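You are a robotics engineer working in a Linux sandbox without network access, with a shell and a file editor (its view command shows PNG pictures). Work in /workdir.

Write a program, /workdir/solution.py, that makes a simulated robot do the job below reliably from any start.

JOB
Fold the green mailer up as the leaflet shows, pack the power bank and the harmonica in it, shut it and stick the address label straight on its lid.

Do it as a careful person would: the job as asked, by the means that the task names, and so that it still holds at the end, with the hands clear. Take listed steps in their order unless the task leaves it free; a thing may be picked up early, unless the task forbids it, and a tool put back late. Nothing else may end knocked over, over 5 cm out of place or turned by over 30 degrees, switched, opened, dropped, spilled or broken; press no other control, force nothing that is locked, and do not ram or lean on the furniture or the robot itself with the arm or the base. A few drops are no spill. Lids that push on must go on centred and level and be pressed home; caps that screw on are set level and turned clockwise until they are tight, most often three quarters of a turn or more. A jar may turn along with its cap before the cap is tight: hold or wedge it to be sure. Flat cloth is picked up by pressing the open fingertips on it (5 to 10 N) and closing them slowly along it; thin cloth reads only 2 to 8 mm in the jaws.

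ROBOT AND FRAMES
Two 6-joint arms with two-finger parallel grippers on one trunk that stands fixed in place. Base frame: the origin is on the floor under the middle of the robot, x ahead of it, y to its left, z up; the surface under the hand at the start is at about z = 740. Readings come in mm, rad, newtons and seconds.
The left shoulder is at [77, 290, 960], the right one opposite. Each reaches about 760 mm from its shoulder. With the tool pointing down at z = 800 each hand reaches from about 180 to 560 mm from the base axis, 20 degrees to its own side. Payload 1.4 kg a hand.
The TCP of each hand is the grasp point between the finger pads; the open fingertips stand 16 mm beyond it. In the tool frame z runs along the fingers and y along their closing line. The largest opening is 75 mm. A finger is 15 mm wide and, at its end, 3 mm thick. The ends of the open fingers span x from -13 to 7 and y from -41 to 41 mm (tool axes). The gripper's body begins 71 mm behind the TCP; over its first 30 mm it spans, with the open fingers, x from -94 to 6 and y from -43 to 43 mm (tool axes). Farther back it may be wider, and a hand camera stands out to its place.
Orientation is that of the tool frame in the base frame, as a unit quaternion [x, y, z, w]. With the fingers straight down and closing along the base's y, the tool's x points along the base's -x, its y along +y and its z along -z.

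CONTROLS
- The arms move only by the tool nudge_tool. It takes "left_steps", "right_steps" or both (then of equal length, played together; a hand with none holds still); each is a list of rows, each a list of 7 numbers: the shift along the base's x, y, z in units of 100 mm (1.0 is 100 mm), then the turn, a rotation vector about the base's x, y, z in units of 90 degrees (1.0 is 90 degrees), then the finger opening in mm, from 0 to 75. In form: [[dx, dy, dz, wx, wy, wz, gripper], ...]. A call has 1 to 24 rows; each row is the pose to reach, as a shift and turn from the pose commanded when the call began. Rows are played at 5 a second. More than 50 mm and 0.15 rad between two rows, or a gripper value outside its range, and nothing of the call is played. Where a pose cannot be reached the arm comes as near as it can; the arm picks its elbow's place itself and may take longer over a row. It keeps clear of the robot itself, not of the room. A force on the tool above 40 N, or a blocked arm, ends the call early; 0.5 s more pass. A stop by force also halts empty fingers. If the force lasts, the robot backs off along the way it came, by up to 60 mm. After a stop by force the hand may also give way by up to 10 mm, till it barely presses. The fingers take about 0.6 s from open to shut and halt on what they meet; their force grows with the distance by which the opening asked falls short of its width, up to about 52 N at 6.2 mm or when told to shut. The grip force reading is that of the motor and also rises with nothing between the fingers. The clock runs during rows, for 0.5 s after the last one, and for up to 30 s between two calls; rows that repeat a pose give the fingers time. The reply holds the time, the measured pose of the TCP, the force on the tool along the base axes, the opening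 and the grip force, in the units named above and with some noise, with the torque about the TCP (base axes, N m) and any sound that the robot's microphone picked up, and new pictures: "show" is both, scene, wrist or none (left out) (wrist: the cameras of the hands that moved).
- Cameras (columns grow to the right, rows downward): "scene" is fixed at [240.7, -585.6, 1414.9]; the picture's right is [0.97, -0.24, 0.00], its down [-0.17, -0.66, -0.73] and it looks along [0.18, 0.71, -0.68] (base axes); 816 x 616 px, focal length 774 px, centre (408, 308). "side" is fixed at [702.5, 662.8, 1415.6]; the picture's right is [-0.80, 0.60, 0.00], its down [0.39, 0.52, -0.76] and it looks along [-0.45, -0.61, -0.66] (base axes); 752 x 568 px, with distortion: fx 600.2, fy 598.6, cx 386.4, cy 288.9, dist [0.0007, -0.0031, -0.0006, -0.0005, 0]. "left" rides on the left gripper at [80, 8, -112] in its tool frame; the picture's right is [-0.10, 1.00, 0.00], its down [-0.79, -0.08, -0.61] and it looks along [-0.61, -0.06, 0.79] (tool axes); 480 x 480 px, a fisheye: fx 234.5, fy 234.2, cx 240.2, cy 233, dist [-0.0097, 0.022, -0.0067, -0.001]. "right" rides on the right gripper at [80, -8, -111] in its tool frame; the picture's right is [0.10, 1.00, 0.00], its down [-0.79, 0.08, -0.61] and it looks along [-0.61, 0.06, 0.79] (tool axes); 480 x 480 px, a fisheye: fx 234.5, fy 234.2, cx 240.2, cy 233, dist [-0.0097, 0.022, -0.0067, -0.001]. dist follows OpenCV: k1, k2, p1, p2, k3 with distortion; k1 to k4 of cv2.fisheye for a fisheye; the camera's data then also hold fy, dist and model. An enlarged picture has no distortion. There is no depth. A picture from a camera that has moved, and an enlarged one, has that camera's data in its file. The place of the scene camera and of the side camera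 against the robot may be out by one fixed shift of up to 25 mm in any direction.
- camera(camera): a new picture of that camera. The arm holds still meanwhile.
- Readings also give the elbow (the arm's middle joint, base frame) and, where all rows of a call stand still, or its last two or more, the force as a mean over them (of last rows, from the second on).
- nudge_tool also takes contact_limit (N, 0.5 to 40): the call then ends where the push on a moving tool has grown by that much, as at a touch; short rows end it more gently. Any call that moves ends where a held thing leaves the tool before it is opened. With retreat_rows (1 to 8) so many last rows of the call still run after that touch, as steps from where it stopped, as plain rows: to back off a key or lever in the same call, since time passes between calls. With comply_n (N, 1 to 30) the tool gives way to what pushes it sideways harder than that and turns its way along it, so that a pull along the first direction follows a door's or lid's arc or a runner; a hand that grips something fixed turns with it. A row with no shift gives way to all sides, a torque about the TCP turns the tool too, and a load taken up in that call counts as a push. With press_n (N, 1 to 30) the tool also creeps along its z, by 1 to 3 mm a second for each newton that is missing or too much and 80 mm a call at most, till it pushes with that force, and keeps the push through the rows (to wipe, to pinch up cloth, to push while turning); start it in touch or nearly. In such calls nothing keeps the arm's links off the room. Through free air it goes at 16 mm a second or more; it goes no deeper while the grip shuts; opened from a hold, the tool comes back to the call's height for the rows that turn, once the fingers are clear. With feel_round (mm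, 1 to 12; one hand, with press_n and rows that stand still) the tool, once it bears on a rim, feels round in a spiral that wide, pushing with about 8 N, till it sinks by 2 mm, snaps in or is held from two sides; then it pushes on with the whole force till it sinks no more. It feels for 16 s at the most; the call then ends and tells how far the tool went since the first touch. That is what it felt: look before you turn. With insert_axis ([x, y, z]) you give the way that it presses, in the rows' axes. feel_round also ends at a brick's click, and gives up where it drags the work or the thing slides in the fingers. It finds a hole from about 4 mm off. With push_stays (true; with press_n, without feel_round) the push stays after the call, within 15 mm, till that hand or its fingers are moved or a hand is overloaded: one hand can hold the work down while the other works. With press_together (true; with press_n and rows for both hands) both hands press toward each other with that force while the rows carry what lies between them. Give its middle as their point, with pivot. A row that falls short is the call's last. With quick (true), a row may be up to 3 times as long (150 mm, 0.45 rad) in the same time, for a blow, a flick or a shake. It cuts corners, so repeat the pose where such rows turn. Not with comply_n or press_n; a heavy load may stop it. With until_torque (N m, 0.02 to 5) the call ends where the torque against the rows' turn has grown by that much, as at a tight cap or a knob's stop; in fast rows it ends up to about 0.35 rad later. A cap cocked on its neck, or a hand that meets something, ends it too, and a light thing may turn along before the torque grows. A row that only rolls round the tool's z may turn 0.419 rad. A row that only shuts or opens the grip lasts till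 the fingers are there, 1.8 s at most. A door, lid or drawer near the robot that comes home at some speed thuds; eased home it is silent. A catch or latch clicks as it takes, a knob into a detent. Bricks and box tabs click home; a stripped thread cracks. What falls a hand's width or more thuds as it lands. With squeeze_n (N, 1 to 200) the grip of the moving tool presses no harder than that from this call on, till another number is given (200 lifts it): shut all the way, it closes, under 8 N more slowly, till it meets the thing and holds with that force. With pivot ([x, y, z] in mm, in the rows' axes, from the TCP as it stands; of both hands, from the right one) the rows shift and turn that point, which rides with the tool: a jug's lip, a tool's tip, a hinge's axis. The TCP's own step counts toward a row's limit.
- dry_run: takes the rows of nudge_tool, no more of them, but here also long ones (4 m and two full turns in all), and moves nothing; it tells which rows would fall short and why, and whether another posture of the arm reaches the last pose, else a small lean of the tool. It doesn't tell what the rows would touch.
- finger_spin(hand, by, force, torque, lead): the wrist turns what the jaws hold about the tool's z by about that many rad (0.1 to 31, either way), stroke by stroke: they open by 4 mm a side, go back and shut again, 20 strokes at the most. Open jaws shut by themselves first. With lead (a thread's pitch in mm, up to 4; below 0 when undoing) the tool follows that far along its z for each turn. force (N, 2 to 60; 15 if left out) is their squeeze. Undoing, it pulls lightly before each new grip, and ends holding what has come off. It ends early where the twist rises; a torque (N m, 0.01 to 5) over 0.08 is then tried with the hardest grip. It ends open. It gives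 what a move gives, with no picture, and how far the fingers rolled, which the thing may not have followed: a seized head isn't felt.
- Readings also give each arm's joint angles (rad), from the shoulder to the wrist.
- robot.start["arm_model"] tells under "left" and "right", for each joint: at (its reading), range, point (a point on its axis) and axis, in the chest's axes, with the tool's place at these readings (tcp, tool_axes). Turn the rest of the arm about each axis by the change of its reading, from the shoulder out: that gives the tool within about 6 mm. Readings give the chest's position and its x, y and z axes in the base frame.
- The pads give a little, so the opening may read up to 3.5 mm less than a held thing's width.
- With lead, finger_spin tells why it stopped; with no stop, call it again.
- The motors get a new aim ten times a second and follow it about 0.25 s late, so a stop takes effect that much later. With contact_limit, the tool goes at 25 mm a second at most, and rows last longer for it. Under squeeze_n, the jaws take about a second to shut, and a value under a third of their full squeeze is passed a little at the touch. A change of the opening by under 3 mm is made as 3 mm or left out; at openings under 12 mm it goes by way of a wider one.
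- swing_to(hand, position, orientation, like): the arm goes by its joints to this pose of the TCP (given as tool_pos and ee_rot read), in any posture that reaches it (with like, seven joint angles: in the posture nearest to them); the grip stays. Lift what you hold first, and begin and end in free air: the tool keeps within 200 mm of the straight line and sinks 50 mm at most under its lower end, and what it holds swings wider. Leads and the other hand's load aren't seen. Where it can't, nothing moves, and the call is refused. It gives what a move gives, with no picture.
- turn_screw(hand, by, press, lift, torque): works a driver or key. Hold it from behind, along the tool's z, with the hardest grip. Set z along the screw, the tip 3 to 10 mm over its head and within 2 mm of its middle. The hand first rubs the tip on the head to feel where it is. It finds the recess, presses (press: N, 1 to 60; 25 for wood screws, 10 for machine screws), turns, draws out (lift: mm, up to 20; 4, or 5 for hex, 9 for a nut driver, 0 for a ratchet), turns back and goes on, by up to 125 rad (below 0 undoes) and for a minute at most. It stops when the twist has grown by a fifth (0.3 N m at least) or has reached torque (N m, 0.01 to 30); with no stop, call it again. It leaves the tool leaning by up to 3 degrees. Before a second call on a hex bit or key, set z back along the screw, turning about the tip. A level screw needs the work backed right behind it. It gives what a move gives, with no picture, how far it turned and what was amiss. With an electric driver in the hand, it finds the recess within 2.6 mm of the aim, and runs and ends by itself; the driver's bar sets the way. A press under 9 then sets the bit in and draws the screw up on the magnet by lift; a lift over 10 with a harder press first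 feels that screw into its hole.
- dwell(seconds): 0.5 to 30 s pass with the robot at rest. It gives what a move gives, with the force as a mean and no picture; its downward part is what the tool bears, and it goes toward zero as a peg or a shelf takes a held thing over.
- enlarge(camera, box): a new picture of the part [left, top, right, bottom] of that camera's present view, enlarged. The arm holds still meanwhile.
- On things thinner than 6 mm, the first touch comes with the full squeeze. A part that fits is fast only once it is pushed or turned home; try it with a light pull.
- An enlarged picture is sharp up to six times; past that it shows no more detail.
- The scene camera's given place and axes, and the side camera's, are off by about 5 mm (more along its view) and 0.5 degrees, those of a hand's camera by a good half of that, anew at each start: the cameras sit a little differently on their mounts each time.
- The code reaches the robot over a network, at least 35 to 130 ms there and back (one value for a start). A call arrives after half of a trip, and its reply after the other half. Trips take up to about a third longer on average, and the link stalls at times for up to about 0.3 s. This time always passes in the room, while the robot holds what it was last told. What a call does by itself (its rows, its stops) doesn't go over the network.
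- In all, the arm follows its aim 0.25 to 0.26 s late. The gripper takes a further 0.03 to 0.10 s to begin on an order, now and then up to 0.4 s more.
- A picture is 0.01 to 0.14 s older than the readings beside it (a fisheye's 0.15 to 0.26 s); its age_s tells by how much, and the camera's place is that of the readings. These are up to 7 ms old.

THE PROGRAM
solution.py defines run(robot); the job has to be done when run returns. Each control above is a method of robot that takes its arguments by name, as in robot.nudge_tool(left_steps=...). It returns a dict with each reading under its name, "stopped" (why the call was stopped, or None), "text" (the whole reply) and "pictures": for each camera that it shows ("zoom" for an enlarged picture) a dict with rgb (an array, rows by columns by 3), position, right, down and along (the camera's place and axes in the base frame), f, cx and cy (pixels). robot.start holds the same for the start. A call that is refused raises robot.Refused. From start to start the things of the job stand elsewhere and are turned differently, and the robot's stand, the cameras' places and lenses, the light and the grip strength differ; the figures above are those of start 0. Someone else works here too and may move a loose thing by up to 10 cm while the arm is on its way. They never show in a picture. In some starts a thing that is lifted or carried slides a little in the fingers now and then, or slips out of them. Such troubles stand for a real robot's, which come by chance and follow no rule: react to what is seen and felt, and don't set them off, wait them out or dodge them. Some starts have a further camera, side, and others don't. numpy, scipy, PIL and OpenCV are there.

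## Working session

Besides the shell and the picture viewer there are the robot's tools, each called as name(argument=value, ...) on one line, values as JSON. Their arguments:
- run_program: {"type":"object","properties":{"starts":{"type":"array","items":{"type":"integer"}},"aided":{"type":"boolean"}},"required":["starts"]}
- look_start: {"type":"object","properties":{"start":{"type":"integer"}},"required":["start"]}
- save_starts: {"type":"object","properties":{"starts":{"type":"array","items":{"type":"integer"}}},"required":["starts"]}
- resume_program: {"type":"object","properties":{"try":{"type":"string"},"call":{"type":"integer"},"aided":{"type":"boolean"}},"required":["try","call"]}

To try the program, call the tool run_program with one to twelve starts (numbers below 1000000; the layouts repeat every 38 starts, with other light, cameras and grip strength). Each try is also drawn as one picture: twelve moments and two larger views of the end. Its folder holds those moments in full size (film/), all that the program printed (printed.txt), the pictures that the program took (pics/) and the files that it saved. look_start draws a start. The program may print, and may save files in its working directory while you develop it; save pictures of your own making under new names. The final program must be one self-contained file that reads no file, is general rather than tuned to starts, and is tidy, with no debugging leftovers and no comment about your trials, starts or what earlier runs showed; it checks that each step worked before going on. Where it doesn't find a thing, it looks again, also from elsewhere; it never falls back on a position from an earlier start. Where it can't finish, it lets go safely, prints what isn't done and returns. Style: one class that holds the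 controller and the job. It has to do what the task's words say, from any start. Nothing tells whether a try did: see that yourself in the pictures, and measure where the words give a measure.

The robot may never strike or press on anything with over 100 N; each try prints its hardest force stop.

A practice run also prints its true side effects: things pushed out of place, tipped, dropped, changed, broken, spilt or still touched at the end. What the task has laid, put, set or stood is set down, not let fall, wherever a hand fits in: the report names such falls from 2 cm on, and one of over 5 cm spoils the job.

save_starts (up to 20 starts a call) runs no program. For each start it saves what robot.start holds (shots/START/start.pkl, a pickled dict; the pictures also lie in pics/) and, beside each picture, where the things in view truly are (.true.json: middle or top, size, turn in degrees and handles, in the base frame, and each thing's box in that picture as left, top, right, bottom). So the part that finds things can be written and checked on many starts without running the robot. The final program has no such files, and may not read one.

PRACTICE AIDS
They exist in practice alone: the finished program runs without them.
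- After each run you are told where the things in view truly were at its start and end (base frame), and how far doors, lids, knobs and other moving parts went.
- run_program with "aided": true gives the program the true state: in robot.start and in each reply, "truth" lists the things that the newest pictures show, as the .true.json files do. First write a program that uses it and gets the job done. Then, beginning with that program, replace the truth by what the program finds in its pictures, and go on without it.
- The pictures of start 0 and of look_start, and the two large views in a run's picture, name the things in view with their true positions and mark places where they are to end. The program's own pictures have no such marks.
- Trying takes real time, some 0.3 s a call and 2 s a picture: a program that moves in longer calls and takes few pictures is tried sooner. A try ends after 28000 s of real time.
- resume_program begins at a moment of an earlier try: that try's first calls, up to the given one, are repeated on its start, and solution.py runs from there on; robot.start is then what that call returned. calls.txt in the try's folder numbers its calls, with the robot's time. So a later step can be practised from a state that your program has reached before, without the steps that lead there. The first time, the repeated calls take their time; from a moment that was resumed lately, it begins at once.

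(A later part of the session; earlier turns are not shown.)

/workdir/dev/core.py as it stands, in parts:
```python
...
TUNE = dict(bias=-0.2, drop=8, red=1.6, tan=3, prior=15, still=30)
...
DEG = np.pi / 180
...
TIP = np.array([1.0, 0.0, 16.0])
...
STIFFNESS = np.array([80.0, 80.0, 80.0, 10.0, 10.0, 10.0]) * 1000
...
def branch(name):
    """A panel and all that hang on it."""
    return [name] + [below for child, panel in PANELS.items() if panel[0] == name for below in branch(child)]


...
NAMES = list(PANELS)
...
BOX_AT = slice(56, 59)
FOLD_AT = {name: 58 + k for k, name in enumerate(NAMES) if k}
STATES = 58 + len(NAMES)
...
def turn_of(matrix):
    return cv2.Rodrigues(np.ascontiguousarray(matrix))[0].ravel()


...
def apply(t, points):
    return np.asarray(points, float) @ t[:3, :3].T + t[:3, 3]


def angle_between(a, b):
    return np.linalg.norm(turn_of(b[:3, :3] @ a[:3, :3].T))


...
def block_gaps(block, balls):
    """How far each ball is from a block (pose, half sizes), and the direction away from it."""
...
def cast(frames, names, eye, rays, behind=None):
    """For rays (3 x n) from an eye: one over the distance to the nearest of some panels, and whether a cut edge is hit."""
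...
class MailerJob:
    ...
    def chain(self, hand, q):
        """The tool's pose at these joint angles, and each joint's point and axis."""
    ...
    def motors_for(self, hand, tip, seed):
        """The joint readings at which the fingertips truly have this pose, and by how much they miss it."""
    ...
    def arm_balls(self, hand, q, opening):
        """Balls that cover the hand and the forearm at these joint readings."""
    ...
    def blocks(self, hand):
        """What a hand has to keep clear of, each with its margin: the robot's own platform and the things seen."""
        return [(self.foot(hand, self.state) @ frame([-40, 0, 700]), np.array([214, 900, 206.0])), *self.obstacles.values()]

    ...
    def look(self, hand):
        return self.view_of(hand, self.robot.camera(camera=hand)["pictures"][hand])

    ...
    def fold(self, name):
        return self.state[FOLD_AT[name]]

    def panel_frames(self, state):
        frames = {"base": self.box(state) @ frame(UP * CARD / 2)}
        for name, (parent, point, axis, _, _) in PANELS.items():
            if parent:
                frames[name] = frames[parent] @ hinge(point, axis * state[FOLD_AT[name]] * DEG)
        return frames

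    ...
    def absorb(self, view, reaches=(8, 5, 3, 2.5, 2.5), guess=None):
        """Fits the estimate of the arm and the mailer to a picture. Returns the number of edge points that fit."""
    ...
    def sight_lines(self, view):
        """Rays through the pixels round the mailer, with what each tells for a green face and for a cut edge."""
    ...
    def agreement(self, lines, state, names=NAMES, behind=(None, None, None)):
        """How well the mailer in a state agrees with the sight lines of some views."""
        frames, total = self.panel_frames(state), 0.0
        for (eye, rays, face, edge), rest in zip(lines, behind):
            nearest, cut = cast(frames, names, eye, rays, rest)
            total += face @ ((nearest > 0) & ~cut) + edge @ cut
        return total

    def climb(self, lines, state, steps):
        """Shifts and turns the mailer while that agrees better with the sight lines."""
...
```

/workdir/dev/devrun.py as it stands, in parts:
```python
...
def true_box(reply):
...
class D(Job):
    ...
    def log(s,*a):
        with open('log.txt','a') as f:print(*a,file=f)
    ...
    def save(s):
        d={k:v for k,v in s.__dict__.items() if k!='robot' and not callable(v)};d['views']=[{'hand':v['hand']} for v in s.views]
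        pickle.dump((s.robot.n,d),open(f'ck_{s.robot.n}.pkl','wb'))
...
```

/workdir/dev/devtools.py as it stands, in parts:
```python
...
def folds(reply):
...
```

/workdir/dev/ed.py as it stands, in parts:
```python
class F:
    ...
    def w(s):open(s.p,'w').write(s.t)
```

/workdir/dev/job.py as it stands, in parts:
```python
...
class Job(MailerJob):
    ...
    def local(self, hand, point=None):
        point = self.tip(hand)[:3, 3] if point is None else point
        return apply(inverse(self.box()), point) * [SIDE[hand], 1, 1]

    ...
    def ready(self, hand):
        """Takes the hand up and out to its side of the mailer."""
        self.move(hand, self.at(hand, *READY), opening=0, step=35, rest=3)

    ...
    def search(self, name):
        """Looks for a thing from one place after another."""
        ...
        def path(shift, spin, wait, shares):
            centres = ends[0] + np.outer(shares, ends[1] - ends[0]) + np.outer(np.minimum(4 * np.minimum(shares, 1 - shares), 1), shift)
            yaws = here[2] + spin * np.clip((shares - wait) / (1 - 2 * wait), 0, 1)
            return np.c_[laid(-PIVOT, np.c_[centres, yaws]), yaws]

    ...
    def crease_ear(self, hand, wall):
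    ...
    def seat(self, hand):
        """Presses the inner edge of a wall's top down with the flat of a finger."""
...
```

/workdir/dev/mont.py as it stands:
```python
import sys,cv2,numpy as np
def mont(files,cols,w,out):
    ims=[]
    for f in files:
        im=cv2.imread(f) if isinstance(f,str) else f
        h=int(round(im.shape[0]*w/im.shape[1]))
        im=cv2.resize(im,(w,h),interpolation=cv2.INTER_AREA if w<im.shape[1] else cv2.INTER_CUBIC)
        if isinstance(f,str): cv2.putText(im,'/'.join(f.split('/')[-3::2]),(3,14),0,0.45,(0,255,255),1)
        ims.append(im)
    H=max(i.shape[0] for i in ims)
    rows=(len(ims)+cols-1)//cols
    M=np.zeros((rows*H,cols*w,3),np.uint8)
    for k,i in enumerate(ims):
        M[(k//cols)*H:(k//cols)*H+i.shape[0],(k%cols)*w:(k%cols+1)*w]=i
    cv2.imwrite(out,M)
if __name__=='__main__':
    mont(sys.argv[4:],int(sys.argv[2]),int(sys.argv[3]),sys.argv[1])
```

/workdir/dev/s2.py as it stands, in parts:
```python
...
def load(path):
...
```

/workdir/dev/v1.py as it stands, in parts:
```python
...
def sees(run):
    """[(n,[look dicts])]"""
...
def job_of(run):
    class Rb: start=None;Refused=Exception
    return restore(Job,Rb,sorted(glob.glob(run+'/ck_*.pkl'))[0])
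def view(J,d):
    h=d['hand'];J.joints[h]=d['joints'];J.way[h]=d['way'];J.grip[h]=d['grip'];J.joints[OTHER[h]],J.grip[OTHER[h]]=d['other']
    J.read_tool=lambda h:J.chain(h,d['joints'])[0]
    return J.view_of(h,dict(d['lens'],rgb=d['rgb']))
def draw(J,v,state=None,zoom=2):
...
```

```bash
cd /workdir; for s in 86; do echo "== $s"; sed -n '/STEP turn the left back ear/,$p' runs/066_start$s/log.txt | grep -v "^   " | grep -E "STEP|see|NOTE|TROUB|rolled|seated|SOUND" | cut -c1-210 | head -60; done
```

```text
== 86
#294 t538 STEP turn the left back ear in
#301 see [393.7  94.7 -91.8] moved [ 0.4  0.8 -0.2] {back:81,tuck:2,Rfrontear:81,Rtop:4,Rinner:-3,Lfrontear:-36,Lbackear:-26,Lwing:18} 0.95 [184, 174] ERR [-13.3  -2.3  -0.1] 
#309 see [400.4  93.6 -91.3] moved [ 6.7 -1.1  0.5] {back:81,Rfrontear:81,Rtop:4,Rinner:-3,Lfrontear:-38,Lbackear:-26,Lwing:18} 0.94 [183] ERR [-12.6  -2.4  -0.2] 
#311 t568 NOTE ['stopped in row 9 (left hand): the force on the tool passed its limit at 63 N (the readings are from after the stop); the commanded']
#311 t568 TROUBLE a hand met something
#325 see [397.2  93.6 -91.0] moved [-3.1 -0.0  0.3] {back:82,tuck:3,Rfrontear:77,Rtop:4,Rinner:-3,Lfrontear:-38,Lbackear:-24,Lwing:19} 0.95 [191, 189] ERR [-14.8  -2.4   0.1] TRUE{'right front ear': 83}
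#325 t593 STEP turn the left back ear in
#333 see [398.7  94.7 -90.6] moved [1.5 1.2 0.4] {back:81,tuck:5,Rfrontear:77,Rtop:4,Rinner:-3,Lfrontear:-38,Lbackear:-26,Linner:2,Lwing:18} 0.94 [194] ERR [-15.3  -2.3  -0.1] 
#351 see [399.9  94.2 -90.2] moved [ 1.2 -0.5  0.4] {back:76,tuck:3,Rfrontear:77,Rtop:4,Rinner:-3,Lfrontear:-37,Lbackear:84,Ltop:-3,Linner:2,Lwing:20} 0.94 [188] ERR [-13.1  -2.8   0.1] 
#351 t638 STEP turn the left front ear in
#370 see [400.8  93.9 -90.3] moved [ 0.9 -0.4 -0.1] {back:76,tuck:3,Rfrontear:77,Rtop:4,Rinner:-3,Lbackear:83,Ltop:-3,Linner:2,Lwing:20} 0.94 [200] ERR [-12.2  -3.1  -0.1] 
#370 t671 STEP flatten the left wing
#381 see [398.8  94.4 -90.4] moved [-2.0  0.6 -0.1] {back:78,tuck:4,Rfrontear:77,Rtop:4,Rinner:-3,Lbackear:83,Ltop:-2,Linner:3} 0.93 [182] ERR [-15.2  -2.6   0.1] 
#381 t694 STEP raise the left side
#398 see [395.3  21.3 -90.9] moved [ 5.8 -1.5 -0.3] {back:78,tuck:3,Rfrontear:77,Rtop:4,Rinner:-3,Lbackear:83,Louter:27,Linner:5,Lwing:-2} 0.91 [171] ERR [-14.7  -3.7  -0.1] 
#398 t723 STEP set the back wall upright
#410 see [396.3  22.1 -90.9] moved [1.0 0.8 0.1] {tuck:4,Rfrontear:77,Rtop:4,Rinner:-3,Lbackear:83,Louter:26,Linner:5,Lwing:-4} 0.91 [194] ERR [-13.7  -3.9  -0.1] 
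#410 t743 STEP latch the left side
#428 rolled err [-3.5  2.9  6.3] {Linner:73,Rfrontear:83,Lwing:-3} box(-4, 14, 0, 0)
#431 t775 SOUND click, click
#437 seated err [ 0.2 -7.2 -6.7] {Rfrontear:83,Lwing:-3} box(-3, 14, 0, 0)
#440 see [397.4  22.0 -91.2] moved [ 1.1 -0.1 -0.4] {tuck:4,Rfrontear:77,Rtop:4,Rinner:-3,Lwing:-2} 0.89 [148] ERR [-12.6  -3.0  -0.2] 
#447 see [396.8  21.6 -91.0] moved [-0.6 -0.4  0.2] {Rfrontear:78,Rbackear:84,Rtop:2,Rinner:-2,Lwing:-3} 0.93 [172, 156] ERR [-13.2  -3.4   0.1] 
#457 see [400.3  20.3 -90.9] moved [ 3.5 -1.3  0.1] {Rfrontear:76,Rtop:2,Rinner:-2,Rwing:3,Lwing:-3} 0.93 [136] ERR [-16.7  -4.7   0.3] 
#457 t818 STEP raise the right side
#472 see [397.0 162.2 -89.4] moved [2.2 1.8 0.1] {Rfrontear:79,Router:24,Rtop:3,Rwing:1,Lwing:-3} 0.95 [134] ERR [-15.0  -1.8   0.0] 
#472 t846 STEP latch the right side
#488 rolled err [-2.0 -3.5  3.5] {Rtop:80} box(-2, 15, 0, 0)
#491 t877 SOUND click, click
#497 t888 NOTE ['stopped in row 8 (right hand): the arm was blocked; the commanded pose is now the measured one']
#497 t888 TROUBLE a hand met something
#511 see [367.6 117.9 -82.0] moved [-29.4 -44.3   7.5] {Rfrontear:82,Lwing:-4} 0.96 [98, 126] ERR [-14.4  -2.1  -0.0] TRUE{'right front ear': 90}
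#511 t913 STEP latch the right side
#521 see [365.5 119.0 -82.0] moved [-2.1  1.2 -0.0] {Lwing:-4} 0.96 [127] ERR [-16.5  -2.0   0.3] 
#526 see [394.2 157.5 -90.2] moved [ 3.5 -1.6  0.0] {Rwing:-2,Lwing:-4} 0.96 [120] ERR [-13.8  -3.5   0.3] 
#528 rolled err [-6.1 -0.8 -0.3] {Rwing:-2} box(-4, 14, 0, 0)
#549 t978 NOTE ['stopped in row 8 (right hand): the arm was blocked; the commanded pose is now the measured one']
#549 t978 TROUBLE a hand met something
#563 see [375.2 119.8 -83.7] moved [-19.0 -37.7   6.5] {Lwing:-4} 0.96 [117, 138] ERR [-14.8  -2.2  -0.1] 
#563 t1004 STEP latch the right side
#571 see [376.4 119.6 -83.7] moved [ 1.2 -0.2 -0.0] {Rwing:-2,Lwing:-4} 0.96 [121] ERR [-16.6  -1.4   0.3] 
#576 see [392.1 161.3 -89.7] moved [2.2 0.2 0.2] {tuck:-2,Rwing:-2,Lwing:-4} 0.97 [122] ERR [-14.9  -1.7   0.3] 
#578 rolled err [-0.9 -1.6 -1.3] {} box(-2, 15, 0, 0)
#599 t1068 NOTE ['stopped in row 8 (right hand): the arm was blocked; the commanded pose is now the measured one']
#599 t1068 TROUBLE a hand met something
#613 see [374.8 126.4 -84.2] moved [-17.3 -34.9   5.5] {Rwing:-2,Lwing:-4} 0.96 [114, 136] ERR [-14.2  -2.6  -0.1] 
```

```bash
cd /workdir; export OMP_NUM_THREADS=1; cat > dev/q1.py <<'E'
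import glob,re,pickle,sys,os
sys.path.insert(0,'dev')
from devrun import *
for d in sorted(glob.glob('runs/06[3-6]_start*')):
    L=open(d+'/log.txt').read().split('\n')
    for i,l in enumerate(L):
        m=re.match(r'#(\d+) t\d+ STEP latch the (\w+)',l)
        if not m:continue
        r=next((x for x in L[i+1:] if ' rolled err' in x or 'STEP' in x),'')
        if 'rolled' not in r:continue
        n=int(m[1]);f={}
        for k in (n-1,n):
            if os.path.exists(f'{d}/v/{k}.pkl'):v=pickle.load(open(f'{d}/v/{k}.pkl','rb'));f.update(folds({'truth':v['truth']}))
        h=m[2]
        print(d[5:],h[0],*[round(f.get(k,-1),1) for k in('front','back',h+' front ear',h+' back ear',h+' wing','lid')],re.search(r'\[(.*?)\]',r)[1].split()[-1])
E
python3 dev/q1.py | column -c 200; grep -E "^ *(496|497|310|311)\b" -A1 runs/066_start86/calls.txt | cut -c1-300; ls runs/066_start86/film; sed -n '/#491 t877/,/#497/p' runs/066_start86/log.txt | cut -c1-150
```

```text
310 565.5 s nudge_tool
311 568.4 s nudge_tool
312 569.8 s nudge_tool
--
496 885.5 s nudge_tool
497 888.2 s nudge_tool
498 889.5 s nudge_tool
00_0s.png
01_33s.png
02_79s.png
03_132s.png
04_192s.png
05_267s.png
06_372s.png
07_521s.png
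08_680s.png
09_838s.png
10_981s.png
11_1110s.png
#491 t877 SOUND click, click
#491 drawn 10.6 2 err [ 1.6 -4.2 -3.0] {Rinner:100,Rtop:80} box(-2, 16, -1, 0)
#497 t888 NOTE ['stopped in row 8 (right hand): the arm was blocked; the commanded pose is now the measured one']bash: column: command not found
Exception ignored on flushing sys.stdout:
BrokenPipeError: [Errno 32] Broken pipe
```

```bash
cd /workdir; export OMP_NUM_THREADS=1; python3 dev/q1.py | sed 's/_start/:/' | paste - - - | cut -c1-200; python3 - <<'E'
from PIL import Image
a=Image.open('/workdir/runs/066_start86/film/10_981s.png');b=Image.open('/workdir/runs/066_start86/film/07_521s.png');print(a.size)
c=Image.new('RGB',(a.width*2,a.height));c.paste(a,(0,0));c.paste(b,(a.width,0));c.save('/workdir/view/a.png')
E
```

```text
063:0 l 89.1 86.9 -1 -1 -1 0.4 5.9	063:0 r 89.6 88.1 -1 -1 -1 0.3 38.4	063:0 r 89.4 88.2 87.1 -1 1.3 0.0 38.6
063:0 r 89.4 88.2 -1 -1 1.3 0.2 -1.0	063:33 l 90.2 87.2 -1 -1 -1 -0.6 6.3	063:33 r 89.6 85.1 -1 -1 -1 -0.1 5.6
063:37 l 88.7 86.6 -1 -1 -1 -0.3 6.6	063:37 r 89.3 88.1 -1 -1 -1 -0.3 6.3	063:4 l 89.6 81.1 -1 -1 -1 -0.6 5.0
063:4 r 89.8 88.0 -1 -1 -1 -0.4 6.4	064:47 l 89.3 86.9 -1 -1 -1 0.7 5.9	064:47 r 89.1 88.2 -1 -1 -1 -0.7 5.3
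064:69 l 89.7 87.2 -1 -1 -1 -1.0 3.9	064:69 r 89.4 88.1 -1 -1 -1 -0.8 6.1	064:72 l 89.5 86.7 -1 -1 -1 -0.2 6.1
064:72 r 89.7 88.3 -1 -1 -1 -0.6 8.5	066:103 l 89.7 87.1 -1 -1 -1 0.8 5.6	066:103 r 89.5 88.1 -1 -1 -1 -0.7 5.3
066:108 l 89.7 87.0 -1 -1 -1 0.8 5.9	066:108 r 89.2 88.1 -1 -1 -1 0.1 5.8	066:77 l 89.0 87.6 -1 -1 -1 0.3 6.1
066:77 r 89.8 88.2 -1 -1 -1 -0.1 6.5	066:79 l 89.8 79.8 -1 -1 -1 -0.1 4.5	066:79 r 89.1 88.2 -1 -1 -1 -0.7 8.2
066:81 l 89.6 87.3 -1 -1 -1 0.5 6.3	066:81 r 89.6 88.1 -1 -1 -1 -0.0 7.2	066:84 l 90.8 86.4 -1 -1 -1 0.6 6.3
066:84 r 89.9 88.1 -1 -1 -1 0.4 35.4	066:84 r 89.0 88.7 -1 -1 -1 -1.5 0.9	066:84 r 88.5 90.2 -1 -1 -1.5 -1.4 1.1
066:86 l 90.2 86.9 -1 -1 -1 0.6 6.3	066:86 r 89.3 88.2 -1 -1 -1 0.3 3.5	066:86 r 89.3 89.5 89.5 89.5 -1.5 -1.1 -0.3
066:86 r 89.5 89.5 89.5 89.5 -1.4 -0.4 -1.3	066:90 l 89.7 85.4 -1 -1 -1 0.6 6.1	066:90 r 89.6 88.2 -1 -1 -1 0.3 6.5
(640, 400)
```

View /workdir/view/a.png

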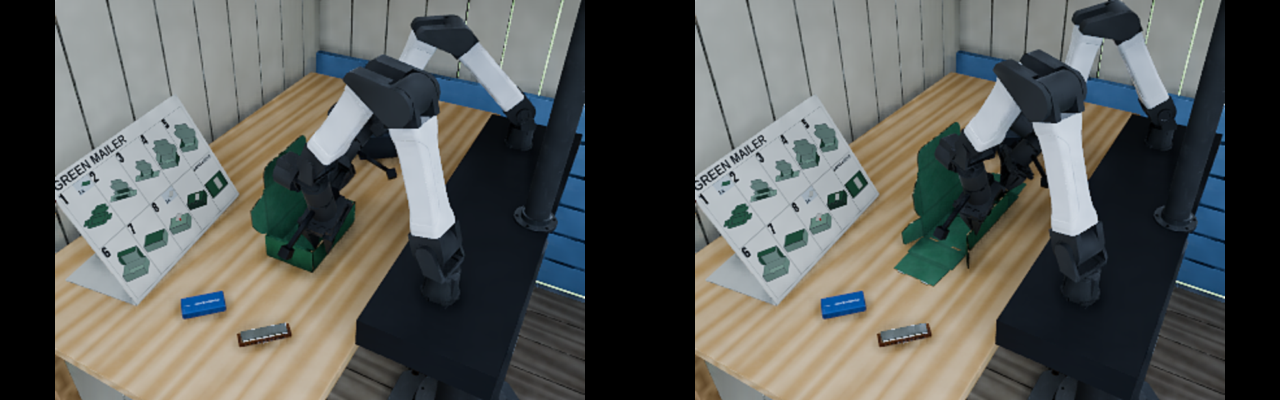

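```bash
cd /workdir; export OMP_NUM_THREADS=1; cat dev/mock.py | head -50; sed -n '/def restore/,/^def /p' dev/devtools.py | head -20; ls runs/066_start86/ck_* | tr '\n' ' ' | sed 's/runs.066_start86.//g'
```

```text
import sys,pickle,inspect
sys.path.insert(0,'/workdir/dev')
from job import *
from devtools import *
class Mock(Job):
    def __init__(s,x=420,y=0,yaw=-90,quiet=False):
        class Rb: start=pickle.load(open('/workdir/shots/29/start.pkl','rb'))
        Job.__init__(s,Rb);s.prepare();s.state[BOX_AT]=[x,y,yaw];s.q={};s.quiet=quiet;s.seen={}
        s.poses={}
        for h in HANDS:
            s.goal[h]=s.at(h,(235,-40,140),-80,15,-15);s.joints[h]=s.motors_for(h,s.goal[h],s.joints[h])[0];s.grip[h]=0
    def tip(s,h):return s.goal.get(h,np.eye(4))
    def folded(s,angles):
        s.anim=dict(angles);return Job.folded(s,angles)
    def at(s,*a,**k):
        p=Job.at(s,*a,**k)
        if getattr(s,'anim',None):s.poses[np.round(p[:3,3]).tobytes()]=s.anim;s.anim=None
        return p
    def settle(s,*a):pass
    def lift(s,hand,edge,y,radius,attitude,angle,radial=6.):
        r=Job.lift(s,hand,edge,y,radius,attitude,angle,radial);return angle
    def dwell(s,*a):pass
    def play(s,tracks,free=True,rest=1,**o):
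        st=[f for f in inspect.stack(0)[1:12] if f.filename.endswith('job.py')]
        tag='/'.join(f'{f.function}:{f.lineno}' for f in [f for f in st[::-1] if f.function not in('run','attempt','fold_walls','fold_sides','close_lid','pack_things','label_lid','find_room','steady','stick_label')][:1])
        worst={}
        def rec(k,v,info):
            if v<worst.get(k,(1e9,))[0]:worst[k]=(v,info)
        for k in range(len(list(tracks.values())[0])):
            for h,tr in tracks.items():
                pose,op,push=tr[k]
                p2=s.leaned_clear(h,pose,op);rec('leaned',5-np.linalg.norm(turn_of(p2[:3,:3]@pose[:3,:3].T))/DEG,(h[0],np.round(s.local(h,pose[:3,3])).tolist()));q,miss=s.motors_for(h,p2,s.joints[h]);s.joints[h]=q;s.goal[h]=pose;s.grip[h]=op
                lim=s.model[h]['range'];m=np.minimum(q-lim[:,0],lim[:,1]-q)/DEG
                here=np.round(s.local(h,pose[:3,3])).astype(int).tolist()
                rec('reach',-miss+1 if miss>1 else 99,(h[0],here));rec('J%d'%(m.argmin()+1),m.min(),(h[0],here))
                if push is not None:
                    t,p,a=s.chain(h,q);aim=q+np.cross(a,apply(t,TIP)-p)@push/STIFFNESS
                    rec('offset',100-np.linalg.norm(s.chain(h,aim)[0][:3,3]-t[:3,3]),(h[0],here))
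                    m=np.minimum(aim-lim[:,0],lim[:,1]-aim)/DEG;rec('J%d'%(m.argmin()+1),m.min(),(h[0],here))
            fr=Job.folded(s,s.poses.get(np.round(pose[:3,3]).tobytes(),{}))
            B={h:s.arm_balls(h,s.joints[h],s.grip[h]) for h in HANDS}
            for h in HANDS:
                b=B[h];d=apply(inverse(s.goal[h]),b[:,:3]);far=d[:,2]<-22;b=b[far];d=d[far]
                for n in NAMES:
                    g=panel_gaps(fr,n,b);i=g.argmin();rec(h[0]+':'+n,g[i],(np.round(d[i]).astype(int).tolist(),here))
                rec(h[0]+':table',(b[:,2]-b[:,3]).min()-TABLE,here)
                l=apply(inverse(s.box()),b[:,:3]);rec(h[0]+':feeder',(np.hypot(np.maximum(262-abs(l[:,0]),0),np.maximum(l[:,2]-78,0))-b[:,3]).min(),here)
                near=b[b[:,2]-b[:,3]<905];rec(h[0]+':platform',(near[:,0]-near[:,3]).min()-160 if len(near) else 99,here)
            a,b=B['left'],B['right'];g=np.linalg.norm(a[:,None,:3]-b[None,:,:3],axis=2)-a[:,None,3]-b[None,:,3]
            rec('arms',g.min()-20,here)
def restore(cls,robot,path):
    n,d=pickle.load(open(path,'rb'));J=cls.__new__(cls);J.__dict__.update(d);J.robot=Counter(robot,n);return J
SHORT={'front wall':'front','back wall':'back','tuck flap':'tuck'}
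def folds(reply):
ck_103.pkl ck_142.pkl ck_155.pkl ck_184.pkl ck_211.pkl ck_243.pkl ck_274.pkl ck_294.pkl ck_325.pkl ck_351.pkl ck_370.pkl ck_381.pkl ck_398.pkl ck_410.pkl ck_457.pkl ck_472.pkl ck_511.pkl ck_563.pkl ck_623.pkl 
```

```bash
cd /workdir; export OMP_NUM_THREADS=1; cat > dev/q2.py <<'E'
import sys,pickle
sys.path.insert(0,'/workdir/dev')
from devrun import *
class Dry(Job):
    """replays the planning of a step from a checkpoint; arms follow their aims exactly"""
    def tip(s,h):return s.goal[h]
    def settle(s,*a):pass
    def learn_lag(s,h):pass
    def send(s,rows,o):
        for h in rows[0]:
            A=np.array([r[h][0] for r in rows])/DEG;lim=s.model[h]['range']/DEG
            s.aim[h],s.way[h],s.grip[h]=rows[-1][h]
            q=s.motors_for(h,s.last[h],s.aim[h])[0];s.joints[h]=q
            a,b=s.chain(h,s.aim[h])[0],s.chain(h,q)[0]
            print(h[0],len(rows),'at',np.round(s.local(h,s.last[h][:3,3])),'q',np.round(q/DEG),'jump',np.round(abs(np.diff(A,axis=0)).max(initial=0),1),'off',round(np.linalg.norm(a[:3,3]-b[:3,3])),round(angle_between(a,b)/DEG),'gap',[round(block_gaps(k,s.arm_balls(h,q,0))[0].min()) for k in s.blocks(h)])
        s.n-=1
        if s.n==0:raise SystemExit
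        return True
    def play(s,t,*a,**k):
        s.last={h:t[h][-1][0] for h in t};return Job.play(s,t,*a,**k)
def load(d,ck,v=None,n=99):
    J=Dry.__new__(Dry);J.__dict__.update(pickle.load(open(f'runs/{d}/ck_{ck}.pkl','rb'))[1]);J.n=n
    if v:J.state=pickle.load(open(f'runs/{d}/v/{v}.pkl','rb'))['state']
    return J
if __name__=='__main__':
    np.set_printoptions(suppress=True,linewidth=150)
    J=load('066_start86',472);print(J.state[BOX_AT],J.obstacles.keys());J.seat('right')
    J=load('066_start81',459);print(J.state[BOX_AT]);J.seat('right')
    J=load('066_start86',294,309,3);J.ready('left');J.n=3;J.crease_ear('left','back')
E
python3 dev/q2.py
```

```text
[397.0 162.2 -89.4] dict_keys(['leaflet', 'feeder'])
r 9 at [ 87.0 -12.0  85.0] q [ 34.0  37.0 117.0 -32.0  52.0  54.0] jump 11.9 off 15 2 gap [74, 245, 129]
r 4 at [ 87.0 -12.0  63.0] q [ 34.0  41.0 117.0 -36.0  53.0  54.0] jump 1.0 off 14 2 gap [74, 235, 117]
r 7 at [ 87.0 -12.0  60.0] q [ 34.0  42.0 117.0 -37.0  53.0  54.0] jump 4.2 off 139 26 gap [74, 234, 115]
r 8 at [ 87.0 -12.0  80.0] q [ 34.0  38.0 117.0 -33.0  52.0  54.0] jump 5.1 off 25 2 gap [74, 242, 126]
[393.4  23.3 -89.2]
r 9 at [ 87.0 -12.0  85.0] q [ 13.0  29.0 129.0 -14.0  38.0  30.0] jump 12.7 off 10 2 gap [78, 288, 140]
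r 4 at [ 87.0 -12.0  63.0] q [ 13.0  34.0 129.0 -19.0  38.0  30.0] jump 1.2 off 11 2 gap [78, 278, 126]
r 7 at [ 87.0 -12.0  60.0] q [ 13.0  34.0 129.0 -20.0  38.0  30.0] jump 3.4 off 95 19 gap [78, 277, 124]
r 7 at [ 87.0 -12.0  80.0] q [ 13.0  30.0 129.0 -16.0  38.0  30.0] jump 5.3 off 17 2 gap [78, 286, 137]
l 18 at [235.0 -40.0 140.0] q [-13.0   8.0 116.0  41.0  73.0 -23.0] jump 4.2 off 3 2 gap [84, 262, 516]
l 9 at [158.0 117.0  86.0] q [ -9.0  77.0  26.0  85.0  46.0 -14.0] jump 23.7 off 7 2 gap [151, 58, 450]
l 12 at [125.0  94.0  12.0] q [ -5.0  70.0  57.0  59.0  45.0 -10.0] jump 8.9 off 16 2 gap [164, 46, 414]
l 5 at [134.0  83.0  14.0] q [ -7.0  68.0  61.0  58.0  46.0 -12.0] jump 1.0 off 12 3 gap [168, 55, 423]
```

```bash
cd /workdir; sed -n '1,42p' runs/066_start87/log.txt | cut -c1-170; sed -n '/aside\|gripped\|draw in/p' runs/066_start87/log.txt | head -3; ls runs/066_start87/v | sort -n | head -24 | tr '\n' ' '
```

```text
  blank True err [-10.3  -4.7   1.3]
  blank True err [-11.4  -1.5   0.8]
  blank False err [-11.4  -1.5   1.1]
  blank False err [-11.4  -1.5   0.9]
  blank True err [-6.6 -2.6  0.7]
  blank True err [-6.3 -0.5 -0.5]
  blank False err [-6.3 -0.5 -0.2]
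  blank False err [-6.3 -0.5 -0.3]
#22 t48 leaflet 0.82 [676.0 296.0 -88.0]
#22 t48 label 0.88 [ 416.0 -280.0  -65.0]
#22 t48 power bank 0.81 [540.0 348.0 168.0]
#22 t48 harmonica 0.89 [268.0 396.0  78.0]
#22 t48 plan left [400.0 120.0 -90.0] [345.0  40.0 -90.0] [395.0  50.0 -90.0] [395.0 170.0 -96.0] [390.0 110.0 -90.0] [np.float64(1.8308495954618271), np.float64(0.500407
#22 t48 route (np.float64(0.0), np.float64(0.0)) 2.13 0 0.08
#24 t58 power bank 0.8 [-2.1 -2.1 -2.1 -2.1 -0.3 -0.1 -0.3 -0.1]
  sight power bank 1.4 [-6.5 -0.2 -0.1]
#27 t62 power bank 0.63 [-3.7 -3.8 -3.7 -3.7 -1.3 -1.0 -1.3 -1.0]
#27 t62 power bank 0.64 [532.0 348.0 168.0]
#27 t62 power bank 0.63 [-3.7 -3.8 -3.7 -3.7 -1.3 -1.0 -1.3 -1.0]
  sight power bank None [-14.0   1.0   0.0]
#30 t67 power bank 0.77 [536.0 348.0 168.0]
#32 t71 power bank 0.79 [-2.3 -2.3 -2.3 -2.3 -0.4 -0.2 -0.4 -0.2]
  sight power bank 3.3 [-6.9 -0.2 -0.2]
#34 t73 power bank 0.64 [-4.1 -4.1 -4.1 -4.1 -1.5 -1.1 -1.5 -1.1]
#34 t73 power bank 0.63 [528.0 348.0 168.0]
#34 t73 power bank 0.64 [-4.1 -4.1 -4.1 -4.1 -1.5 -1.1 -1.5 -1.1]
  sight power bank None [-18.0   1.0   0.0]
#37 t78 power bank 0.79 [536.0 348.0 168.0]
#39 t82 power bank 0.77 [-2.3 -2.3 -2.3 -2.3 -0.4 -0.2 -0.4 -0.2]
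  sight power bank 2.9 [-7.2  0.1 -0.2]
#41 t84 power bank 0.62 [-4.1 -4.2 -4.2 -4.1 -1.4 -1.1 -1.5 -1.1]
#41 t84 power bank 0.61 [532.0 348.0 168.0]
#41 t84 power bank 0.62 [-4.1 -4.2 -4.2 -4.1 -1.4 -1.1 -1.5 -1.1]
  sight power bank None [-14.0   1.0   0.0]
#44 t89 power bank 0.78 [536.0 348.0 168.0]
#46 t93 power bank 0.77 [-2.3 -2.4 -2.4 -2.4 -0.4 -0.2 -0.4 -0.2]
  sight power bank 2.8 [-7.3  0.1 -0.0]
#48 t95 power bank 0.62 [-4.3 -4.3 -4.3 -4.3 -1.5 -1.2 -1.5 -1.2]
#48 t95 power bank 0.61 [528.0 352.0 168.0]
#48 t95 power bank 0.62 [-4.3 -4.3 -4.3 -4.3 -1.5 -1.2 -1.5 -1.2]
  sight power bank None [-18.0   5.0   0.0]
#51 t100 power bank 0.78 [536.0 348.0 168.0]
4.pkl 6.pkl 9.pkl 11.pkl 14.pkl 16.pkl 19.pkl 21.pkl 24.pkl 27.pkl 30.pkl 32.pkl 34.pkl 37.pkl 39.pkl 41.pkl 44.pkl 46.pkl 48.pkl 51.pkl 53.pkl 55.pkl 58.pkl 60.pkl 
```

```bash
cd /workdir; cat dev/c5.py | head -30; for n in "power bank" harmonica label; do grep -h -E "^#[0-9]+ t[0-9]+ $n [0-9.-]+ \[.* .* .* .* .* .* .* .*\]" runs/066_start*/log.txt | grep -v 'None' | python3 -c "
import sys,re,numpy as np
np.set_printoptions(precision=1,suppress=True,linewidth=150)
R=[[float(x) for x in re.search(r'\[(.*)\]',l)[1].split()] for l in sys.stdin];R=np.array([r for r in R if len(r)==8]);print('$n',len(R));print(np.percentile(R[:,:4].mean(1),[5,25,50,75,95]),np.percentile(R[:,4:].mean(1),[5,25,50,75,95]))"; done; grep -h "  sight" runs/066_start{77,81,84,90,103,108}/log.txt | cut -c9-60 | paste - - - 
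```

```text
from c1 import *
import re,importlib,core_v9
from v1 import view
def f(run):
    J,V=surveyed(run);R='/workdir/runs/'+run;L=open(R+'/log.txt').read().split('\n');out=[];n=0;ns=sorted(int(f[:-4]) for f in os.listdir(R+'/v'))
    for l in L:
        m=re.match(r'#(\d+)',l)
        if m:n=int(m[1])
        m=re.match(r'  sight (power bank|harmonica|label)',l)
        if m and n in ns:
            d=pickle.load(open(f'{R}/v/{n}.pkl','rb'));name=m[1];t=truth(d).get(name.replace('label','address label'))
            if not t:continue
            t=np.r_[t['centre'][:2],t['yaw']];p=d['places'][name].copy()
            if np.linalg.norm((p-t)[:2])>30:continue
            d.setdefault('other',(J.motors_for(OTHER[d['hand']],J.above(OTHER[d['hand']],290,340,950,180),J.joints[OTHER[d['hand']]])[0],75))
            J.state=d['state'];J.table_colour=d['colour'];v=view(J,d);r=[]
            for fn in (core_v9.MailerJob.fit_thing,MailerJob.fit_thing):
                q=fn(J,name,v,p);r.append(np.full(3,np.nan) if q is None else np.r_[laid((q-t)[:2],(0,0,-t[2])),wrapped(2*(q[2]-t[2]))/2])
            out.append((run,n,name,*r))
    return out
from multiprocessing import Pool
with Pool(2) as p:A=sum(p.map(f,RUNS),[])
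for name in THINGS:
    B=[a for a in A if a[2]==name]
    for k in(3,4):
        E=np.array([a[k] for a in B]);print(name,len(B),'none',np.isnan(E[:,0]).sum(),'rms',np.sqrt(np.nanmean(E**2,0)),'max',np.nanmax(abs(E),0))
for a in A:
    if not (abs(a[4])<[6,4,3]).all():print(*a)
power bank 100
[-4.2 -4.  -2.2 -1.1 -0.3] [-1.4 -1.2 -0.3  0.1  0.6]
harmonica 48
[-2.  -0.9 -0.4 -0.1  0.3] [-0.3 -0.1  0.2  0.5  0.8]
label 7
[1.  1.1 1.5 1.9 2.1] [1.6 1.7 1.8 1.9 3. ]
power bank 5.8 [-3.1 -1.5  0.1]	power bank 1.7 [-2.6 -0.0  0.6]	power bank 1.0 [0.7 1.9 0.6]
harmonica 1.9 [-0.5  1.1 -0.1]	harmonica 2.8 [-3.1  2.3 -0.2]	harmonica 3.5 [-2.0  1.8 -0.2]
power bank 1.9 [2.0 3.2 0.5]	power bank 0.4 [1.6 3.3 0.3]	harmonica 3.9 [ 1.0  4.4 -0.5]
harmonica 2.5 [-1.1  3.2  0.0]	power bank 7.2 [4.5 8.9 0.6]	power bank 2.6 [6.9 9.5 0.6]
power bank 5.1 [1.9 7.4 0.3]	harmonica 3.8 [-0.5  1.6 -0.4]	harmonica 0.7 [-1.1  1.7 -0.4]
harmonica 2.0 [ 0.2  4.0 -0.1]	power bank 2.3 [4.1 6.6 0.5]	power bank 1.6 [2.7 5.7 0.2]
harmonica 3.4 [ 3.0  5.8 -0.1]	harmonica 1.8 [ 1.9  4.5 -0.5]	label 6.3 [ 5.4 -2.7  0.2]
label 2.8 [ 7.5 -3.1 -1.6]	power bank 3.0 [0.3 1.4 0.0]	power bank None [ 83.3 -32.6  -1.0]
power bank 10.5 [0.0 1.9 1.1]	power bank 1.3 [0.3 3.1 1.1]	power bank 2.0 [-1.9  1.5  1.1]
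harmonica 3.1 [0.5 0.7 1.0]	harmonica 1.4 [0.3 2.1 1.0]	harmonica 1.5 [0.2 1.5 1.0]
power bank 7.9 [3.8 7.1 0.5]	power bank 2.5 [1.4 6.2 0.5]	harmonica 4.6 [1.3 5.9 0.5]
harmonica 2.6 [-0.3  4.1 -0.4]	power bank 8.1 [-8.2  6.0  0.2]	power bank 1.1 [-9.1  6.6  0.2]
power bank 4.1 [-10.0   5.6  -0.0]	harmonica 3.1 [-9.3  4.7  0.7]	harmonica 2.1 [-11.3   4.3   0.1]
harmonica 4.1 [-9.5  4.1  1.1]	power bank 5.3 [-5.2  7.5 -0.2]	power bank 0.9 [-5.7  6.7 -0.2]
harmonica 4.1 [-5.5  6.1  0.1]	harmonica 3.8 [-7.9  3.2 -0.6]	label 4.1 [-4.8 -0.1  0.2]
label 2.2 [-2.7  0.4  0.2]	harmonica 10.6 [-9.2  0.8 -0.8]	harmonica 1.7 [-9.7  2.4 -0.9]
harmonica 0.7 [-9.5 -0.1 -0.5]	power bank 2.1 [-4.9  2.5 -0.2]	power bank 0.3 [-4.8  2.8 -0.0]
harmonica 6.3 [-5.1  4.4 -0.4]	harmonica 3.2 [-7.2  2.0 -0.0]	label None [65.0  6.0 -4.0]
label 3.2 [-1.9 -0.6  0.6]	power bank 3.2 [-2.6 -2.1 -0.9]	power bank 1.9 [-3.2 -4.0 -1.1]
power bank 6.9 [-5.6  0.1 -0.4]	harmonica 4.3 [-4.2  0.4 -1.0]	harmonica 2.0 [-5.8 -0.8 -0.9]
harmonica 1.5 [-4.8 -1.7 -2.0]	power bank 5.9 [-0.1  1.9 -0.3]	power bank 1.0 [-0.9  1.4 -0.6]
harmonica 6.4 [-0.7  2.9 -0.5]	harmonica 3.1 [-2.5  0.5 -1.2]	label 5.9 [-10.6  -5.8  -0.0]
label 10.5 [-0.5 -3.1  0.4]		
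```

```bash
cd /workdir; cp dev/core.py dev/core_v10.py; cp dev/job.py dev/job_v10.py; sed -n '/def sight_lines/,/def agreement/p' dev/core.py; cat dev/v1.py dev/ed.py; cat dev/v2.py
```

```text
    def sight_lines(self, view):
        """Rays through the pixels round the mailer, with what each tells for a green face and for a cut edge."""
        camera, (red, green, blue) = self.camera_pose(view, self.state), cv2.split(cv2.GaussianBlur(np.float32(view["rgb"]), (0, 0), 0.7))
        face = view["face"]
        ridge = cv2.morphologyEx(red, cv2.MORPH_TOPHAT, disc(3)) * (red > 0.9 * blue) * (cv2.blur(view["card"], (7, 7)) > 0.3)
        edge = cv2.GaussianBlur(cv2.dilate(np.clip((ridge - 6) / 25, 0, 1), disc(1)), (0, 0), 0.7)
        rows, columns = np.indices(face.shape)
        close = cv2.dilate(view["card"], disc(45)) > 0
        chosen = ~view["masked"] & close & ((edge > 0.15) | (rows % 2 == 0) & (columns % 2 == 0))
        rays = camera[:3, :3] @ rays_through(view["lens"], np.c_[columns[chosen], rows[chosen]]).T
        weight = np.where(edge > 0.15, 1, 4)[chosen]
        return camera[:3, 3], np.float32(rays), weight * (face * (1 - edge))[chosen], weight * TUNE["tan"] * edge[chosen]

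    def agreement(self, lines, state, names=NAMES, behind=(None, None, None)):
import sys,glob,re,time,core
from job import *
from devtools import *
from devrun import true_box,brief
def sees(run):
    """[(n,[look dicts])]"""
    out=[];L=open(run+'/log.txt').read().split('\n')
    for l in L:
        m=re.match(r'#(\d+) see',l)
        if not m:continue
        n=int(m[1]);d=pickle.load(open(f'{run}/v/{n}.pkl','rb'));ds=[d]
        if d['holder'][0] is None:ds.insert(0,pickle.load(open(f'{run}/v/{n-1}.pkl','rb')))
        out.append((n,ds))
    return out
def job_of(run):
    class Rb: start=None;Refused=Exception
    return restore(Job,Rb,sorted(glob.glob(run+'/ck_*.pkl'))[0])
def view(J,d):
    h=d['hand'];J.joints[h]=d['joints'];J.way[h]=d['way'];J.grip[h]=d['grip'];J.joints[OTHER[h]],J.grip[OTHER[h]]=d['other']
    J.read_tool=lambda h:J.chain(h,d['joints'])[0]
    return J.view_of(h,dict(d['lens'],rgb=d['rgb']))
def draw(J,v,state=None,zoom=2):
    cam=J.camera_pose(v,J.state);px=np.indices((480,480))[::-1].reshape(2,-1).T
    im=(255*(v['rgb'][:,:,::-1]/255.)**0.6).astype(np.uint8);im[v['masked']]//=2
    im=cv2.resize(im,None,fx=zoom,fy=zoom,interpolation=cv2.INTER_CUBIC)
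    fr=J.panel_frames(J.state if state is None else state);P,_,_,o=J.edge_points(fr,cam[:3,3]);d=P-cam[:3,3]
    n,_=cast(fr,NAMES,cam[:3,3],np.float32(unit(d).T));vis=n*(np.linalg.norm(d,axis=1)-3)<1
    u=(project(v['lens'],apply(inverse(cam),P))+.5)*zoom
    for p in u[vis]:cv2.circle(im,(int(p[0]),int(p[1])),1,(0,0,255),-1)
    if 'edges' in v:
        for p in (v['edges'][0]+.5)*zoom:cv2.circle(im,(int(p[0]),int(p[1])),1,(255,255,0),-1)
    c=np.clip(((u.min(0)+u.max(0))/2).astype(int),140*zoom,340*zoom)
    return im[c[1]-140*zoom:c[1]+140*zoom,c[0]-140*zoom:c[0]+140*zoom]
def test(run,only=None,chain=True):
    J=job_of(run);S=sees(run);before=S[0][1][0]['state'].copy();ims=[];E=[];last=None
    for n,ds in S:
        st=ds[0]['state'].copy();f={}
        for d in ds:f.update(folds(d))
        b=true_box(ds[-1]);b=true_box(ds[0]) if b is None else b
        after=st.copy()
        for k,v in f.items():after[FOLD_AT[k]]=v
        if only is None or n in only:
            J.state=st.copy();J.spread=ds[0]['spread'].copy();b0=before.copy()
            if chain and last is not None and only is None:
                same=abs(st-before)<1e-6;same[:59]=False;J.state[same]=last[same];b0[59:]=last[59:]
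            vs=[view(J,d) for d in ds];t=time.time();q=J.fit_mailer(vs,b0);c=J.counts;t=time.time()-t;last=J.state.copy()
            e=np.r_[(J.state[BOX_AT]-b)[:2],wrapped(J.state[58]-b[2])] if b is not None else np.full(3,np.nan)
            bad={k.replace('right ','R').replace('left ','L').replace(' ',''):(round(J.fold(k)),round(v)) for k,v in f.items() if abs(J.fold(k)-v)>4}
            E.append((n,''.join(d['hand'][0] for d in ds),ds[0]['step'][:22],c,e,bad,q))
            if only:ims+=[draw(J,v) for v in vs]
        before=after
    return E,ims
if __name__=='__main__':
    run=f'/workdir/runs/{sys.argv[1]}';only=[int(a) for a in sys.argv[2:]] or None
    E,ims=test(run,only)
    for n,h,step,c,e,bad,t in E:print(n,h,step,c,e,str(bad).replace("'","").replace(' ',''),f'{t:.2f}')
    if ims:
        from mont import mont
        mont(ims,3,560,'/workdir/view/a.png')
class F:
    def __init__(s,p):s.p='/workdir/dev/'+p;s.t=open(s.p).read()
    def r(s,a,b):
        assert s.t.count(a)==1,(s.t.count(a),a[:70]);s.t=s.t.replace(a,b);return s
    def m(s,name,new):
        """replace a whole method"""
        import re
        a=s.t.index(f'    def {name}(');m=re.search(r'\n\n?(    def |    # ----|class |def )',s.t[a+8:]);b=a+8+m.start() if m else len(s.t)-1
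        while True:
            m2=re.search(r'\n\n(    def |    # ----|\nclass |\ndef )',s.t[a+8:]);b=a+8+m2.start() if m2 else len(s.t)-1;break
        s.t=s.t[:a]+new.strip('\n')+s.t[b:];return s
    def w(s):open(s.p,'w').write(s.t)
from v1 import *
import core
from multiprocessing import Pool
def one(a):
    run,t=a;core.TUNE.update(t);E,_=test('/workdir/runs/'+run)
    e=np.array([x[4] for x in E]);e=e[np.isfinite(e).all(1)];m=np.median(e,0)
    big=[(x[0],k,v) for x in E for k,v in x[5].items() if abs(v[0]-v[1])>10]
    seen={};[seen.setdefault(k,(n,k,v)) for n,k,v in big]
    return f"{run[9:]} med {m} rms {np.sqrt(((e-m)**2).mean(0))} max {abs(e-m).max(0)} pts {np.mean([c for x in E for c in x[3]]):.0f} q {min(x[6] for x in E):.2f} bad4 {sum(len(x[5]) for x in E)} big {len(big)} {list(seen.values())}".replace("'","")
if __name__=='__main__':
    runs=sys.argv[1].split(',')
    with Pool(2) as p:
        for t in sys.argv[2:]:
            print(t);print('\n'.join(p.map(one,[(r if '_' in r else '063_start'+r,eval(f'dict({t})')) for r in runs])))
```

```bash
cd /workdir/dev; export OMP_NUM_THREADS=1 OPENBLAS_NUM_THREADS=1; cat > /tmp/e1.py <<'E'
import sys;sys.path.insert(0,'/workdir/dev')
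from ed import F
c=F('core.py')
c.r("import functools\n","import functools\nimport itertools\n")
c.r("TIP = np.array([1.0, 0.0, 16.0])\n","TIP = np.array([1.0, 0.0, 16.0])\nELBOW = 55 * DEG\n")
c.m('solve','''
    def solve(self, hand, tip, seed, limits):
        """Joint angles within limits for a fingertip pose, and how far they miss it. The lean gives way to keep the elbow bent."""
        q = np.clip(seed, *limits.T)
        for _ in range(50):
            t, points, axes = self.chain(hand, q)
            place, weight = apply(t, TIP), np.array([1, 1, 1, 35, 35, 35, 20.0 * (q[2] < ELBOW)])
            error = np.r_[tip[:3, 3] - place, turn_of(tip[:3, :3] @ t[:3, :3].T), ELBOW - q[2]] * weight
            jacobian = np.vstack([np.cross(axes, place - points).T, axes.T, np.eye(6)[2]]) * weight[:, None]
            for _ in range(2):
                step = np.linalg.solve(jacobian.T @ jacobian + 9 * np.eye(6), jacobian.T @ error)
                stuck = ((q <= limits[:, 0]) & (step < 0)) | ((q >= limits[:, 1]) & (step > 0))
                if not stuck.any():
                    break
                jacobian[:, stuck] = 0
            if abs(step).max() < 1e-4:
                break
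            q = np.clip(q + step * min(1, 0.3 / abs(step).max()), *limits.T)
        return q, np.linalg.norm(error[:6])
''')
c.r("""                aim = aim + np.cross(axes, apply(tool, TIP) - points) @ push / STIFFNESS
""","""                levers = np.cross(axes, apply(tool, TIP) - points)
                give = levers @ push / STIFFNESS
                aim = aim + give / max(np.linalg.norm(give @ np.cross(axes, tool[:3, 3] - points)) / 104, 1)
""")
c.m('turn_folds','''
    def turn_folds(self, lines, state, expected, trusts):
        """Sets one fold after another to the angle that agrees best with the sight lines and with what is expected."""
        state = state.copy()
        for name, trust in trusts.items():
            k, moving, frames = FOLD_AT[name], branch(name), self.panel_frames(state)
            behind = [cast(frames, [other for other in NAMES if other not in moving], *line[:2]) for line in lines]

            def worth(*angles):
                trial = np.r_[state[:k], angles, state[k + len(angles):]]
                doubt = np.log(1 + ((trial - expected)[k:k + len(angles)] / 5) ** 2).sum()
                return self.agreement(lines, trial, moving, behind) - trust * doubt

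            if name.endswith("outer") and trusts[moving[1]] == TUNE["prior"]:
                rolls = itertools.product(range(0, 91, 15), (0, 30, 60, 90), (0, 35, 60, 90))
                state[k:k + 3] = max([state[k:k + 3], *rolls], key=lambda angles: worth(*angles))
            angle = max([state[k], *np.arange(-50 if "ear" in name else -8, 116, 6.0)], key=worth)
            state[k] = max(angle + np.array([0, -3, -1.5, 1.5, 3]), key=worth)
        return state
''')
c.m('fit_mailer','''
    def fit_mailer(self, views, before, held):
        """Fits the mailer's place and folds to some views, and tells what share of the green in them that explains."""
        def fitted(start):
            choices = np.tile(start, (6, 1))
            choices[:, folds] += np.outer(np.linspace(0, 1, 6), (before - expected)[folds])
            state = max(choices, key=lambda choice: self.agreement(lines, choice) - 0.5 * abs(choice - expected).sum())
            for _ in range(3):
                last, state = state, self.climb(lines, self.turn_folds(lines, state, expected, trusts), (6, 2))
                if abs(state - last).max() < 7:
                    break
            return state

        def worth(state):
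            return self.agreement(lines, state) - (TUNE["held"] if held else TUNE["free"]) * np.linalg.norm((state - expected)[BOX_AT] * [1, 1, 2])

        lines, expected = [self.sight_lines(view) for view in views], self.state.copy()
        sides = {"front", "back", "lid", "tuck", *(view["hand"] for view in views)}
        trusts = {name: TUNE["prior"] if abs(expected[k] - before[k]) > 2 else TUNE["still"] for name, k in FOLD_AT.items() if name.split()[0] in sides}
        folds, climbed = [FOLD_AT[name] for name in trusts], self.climb(lines, expected, (24, 6, 2))
        self.state = max(map(fitted, [climbed, expected] if abs(climbed - expected).max() > 5 else [climbed]), key=worth)
        spread = np.full(STATES, 0.001)
        spread[BOX_AT], spread[folds] = (3, 3, 1), 3
        self.spread = np.diag(spread ** 2)
        self.counts = [self.absorb(view, (3, 2.5, 2.5)) for view in views]
        return self.agreement(lines, self.state) / sum(np.maximum(line[2], 0).sum() + 500 for line in lines)
''')
c.r("prior=15, still=30)","prior=15, still=30, held=20, free=3)")
c.w()
j=F('job.py')
j.r("self.fit_mailer([self.look(hand) for hand in hands], self.seen)","self.fit_mailer([self.look(hand) for hand in hands], self.seen, len(hands) < 2)")
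j.w()
F('v1.py').r("J.fit_mailer(vs,b0)","J.fit_mailer(vs,b0,len(vs)<2)").w()
E
python3 /tmp/e1.py; cat > v4.py <<'E'
# replays looks with the state and 'seen' that the run had; usage v4.py RUN n...
from v1 import *
run=f'/workdir/runs/{sys.argv[1]}';only=[int(a) for a in sys.argv[2:]];J=job_of(run);ims=[]
for n,ds in sees(run):
    if n not in only:continue
    J.state=ds[0]['state'].copy();f={}
    for d in ds:f.update(folds(d))
    b=true_box(ds[-1]);b=true_box(ds[0]) if b is None else b
    vs=[view(J,d) for d in ds];t=time.time();s0=J.state.copy();q=J.fit_mailer(vs,ds[0]['seen'],len(vs)<2)
    T=J.state.copy()
    for k,v in f.items():T[FOLD_AT[k]]=v
    print(n,f'{time.time()-t:.1f}s {q:.2f}','start',(s0[BOX_AT]-b).round(),'err',(J.state[BOX_AT]-b).round(),{k:(round(J.fold(k)),round(v)) for k,v in f.items() if abs(J.fold(k)-v)>4});ims+=[draw(J,v) for v in vs]
from mont import mont
mont(ims,3,480,'/workdir/view/a.png')
E
python3 v4.py 066_start84 511 547 590; python3 v4.py 066_start84 511
```

```text
511 1.1s 0.98 start [2.0 8.0 1.0] err [3.0 3.0 1.0] {'left inner': (90, 86), 'left top': (89, 94)}
547 1.5s 0.95 start [ 3.0 -6.0  2.0] err [ 3.0 -0.0  1.0] {'left inner': (90, 86), 'left top': (89, 93), 'right inner': (91, 35), 'right wing': (8, -2)}
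590 1.3s 0.97 start [ 1.0 -3.0  2.0] err [2.0 2.0 0.0] {'left inner': (90, 86), 'left top': (89, 93), 'right inner': (0, 35), 'right top': (89, 58)}
511 1.1s 0.98 start [2.0 8.0 1.0] err [3.0 3.0 1.0] {'left inner': (90, 86), 'left top': (89, 94)}
```

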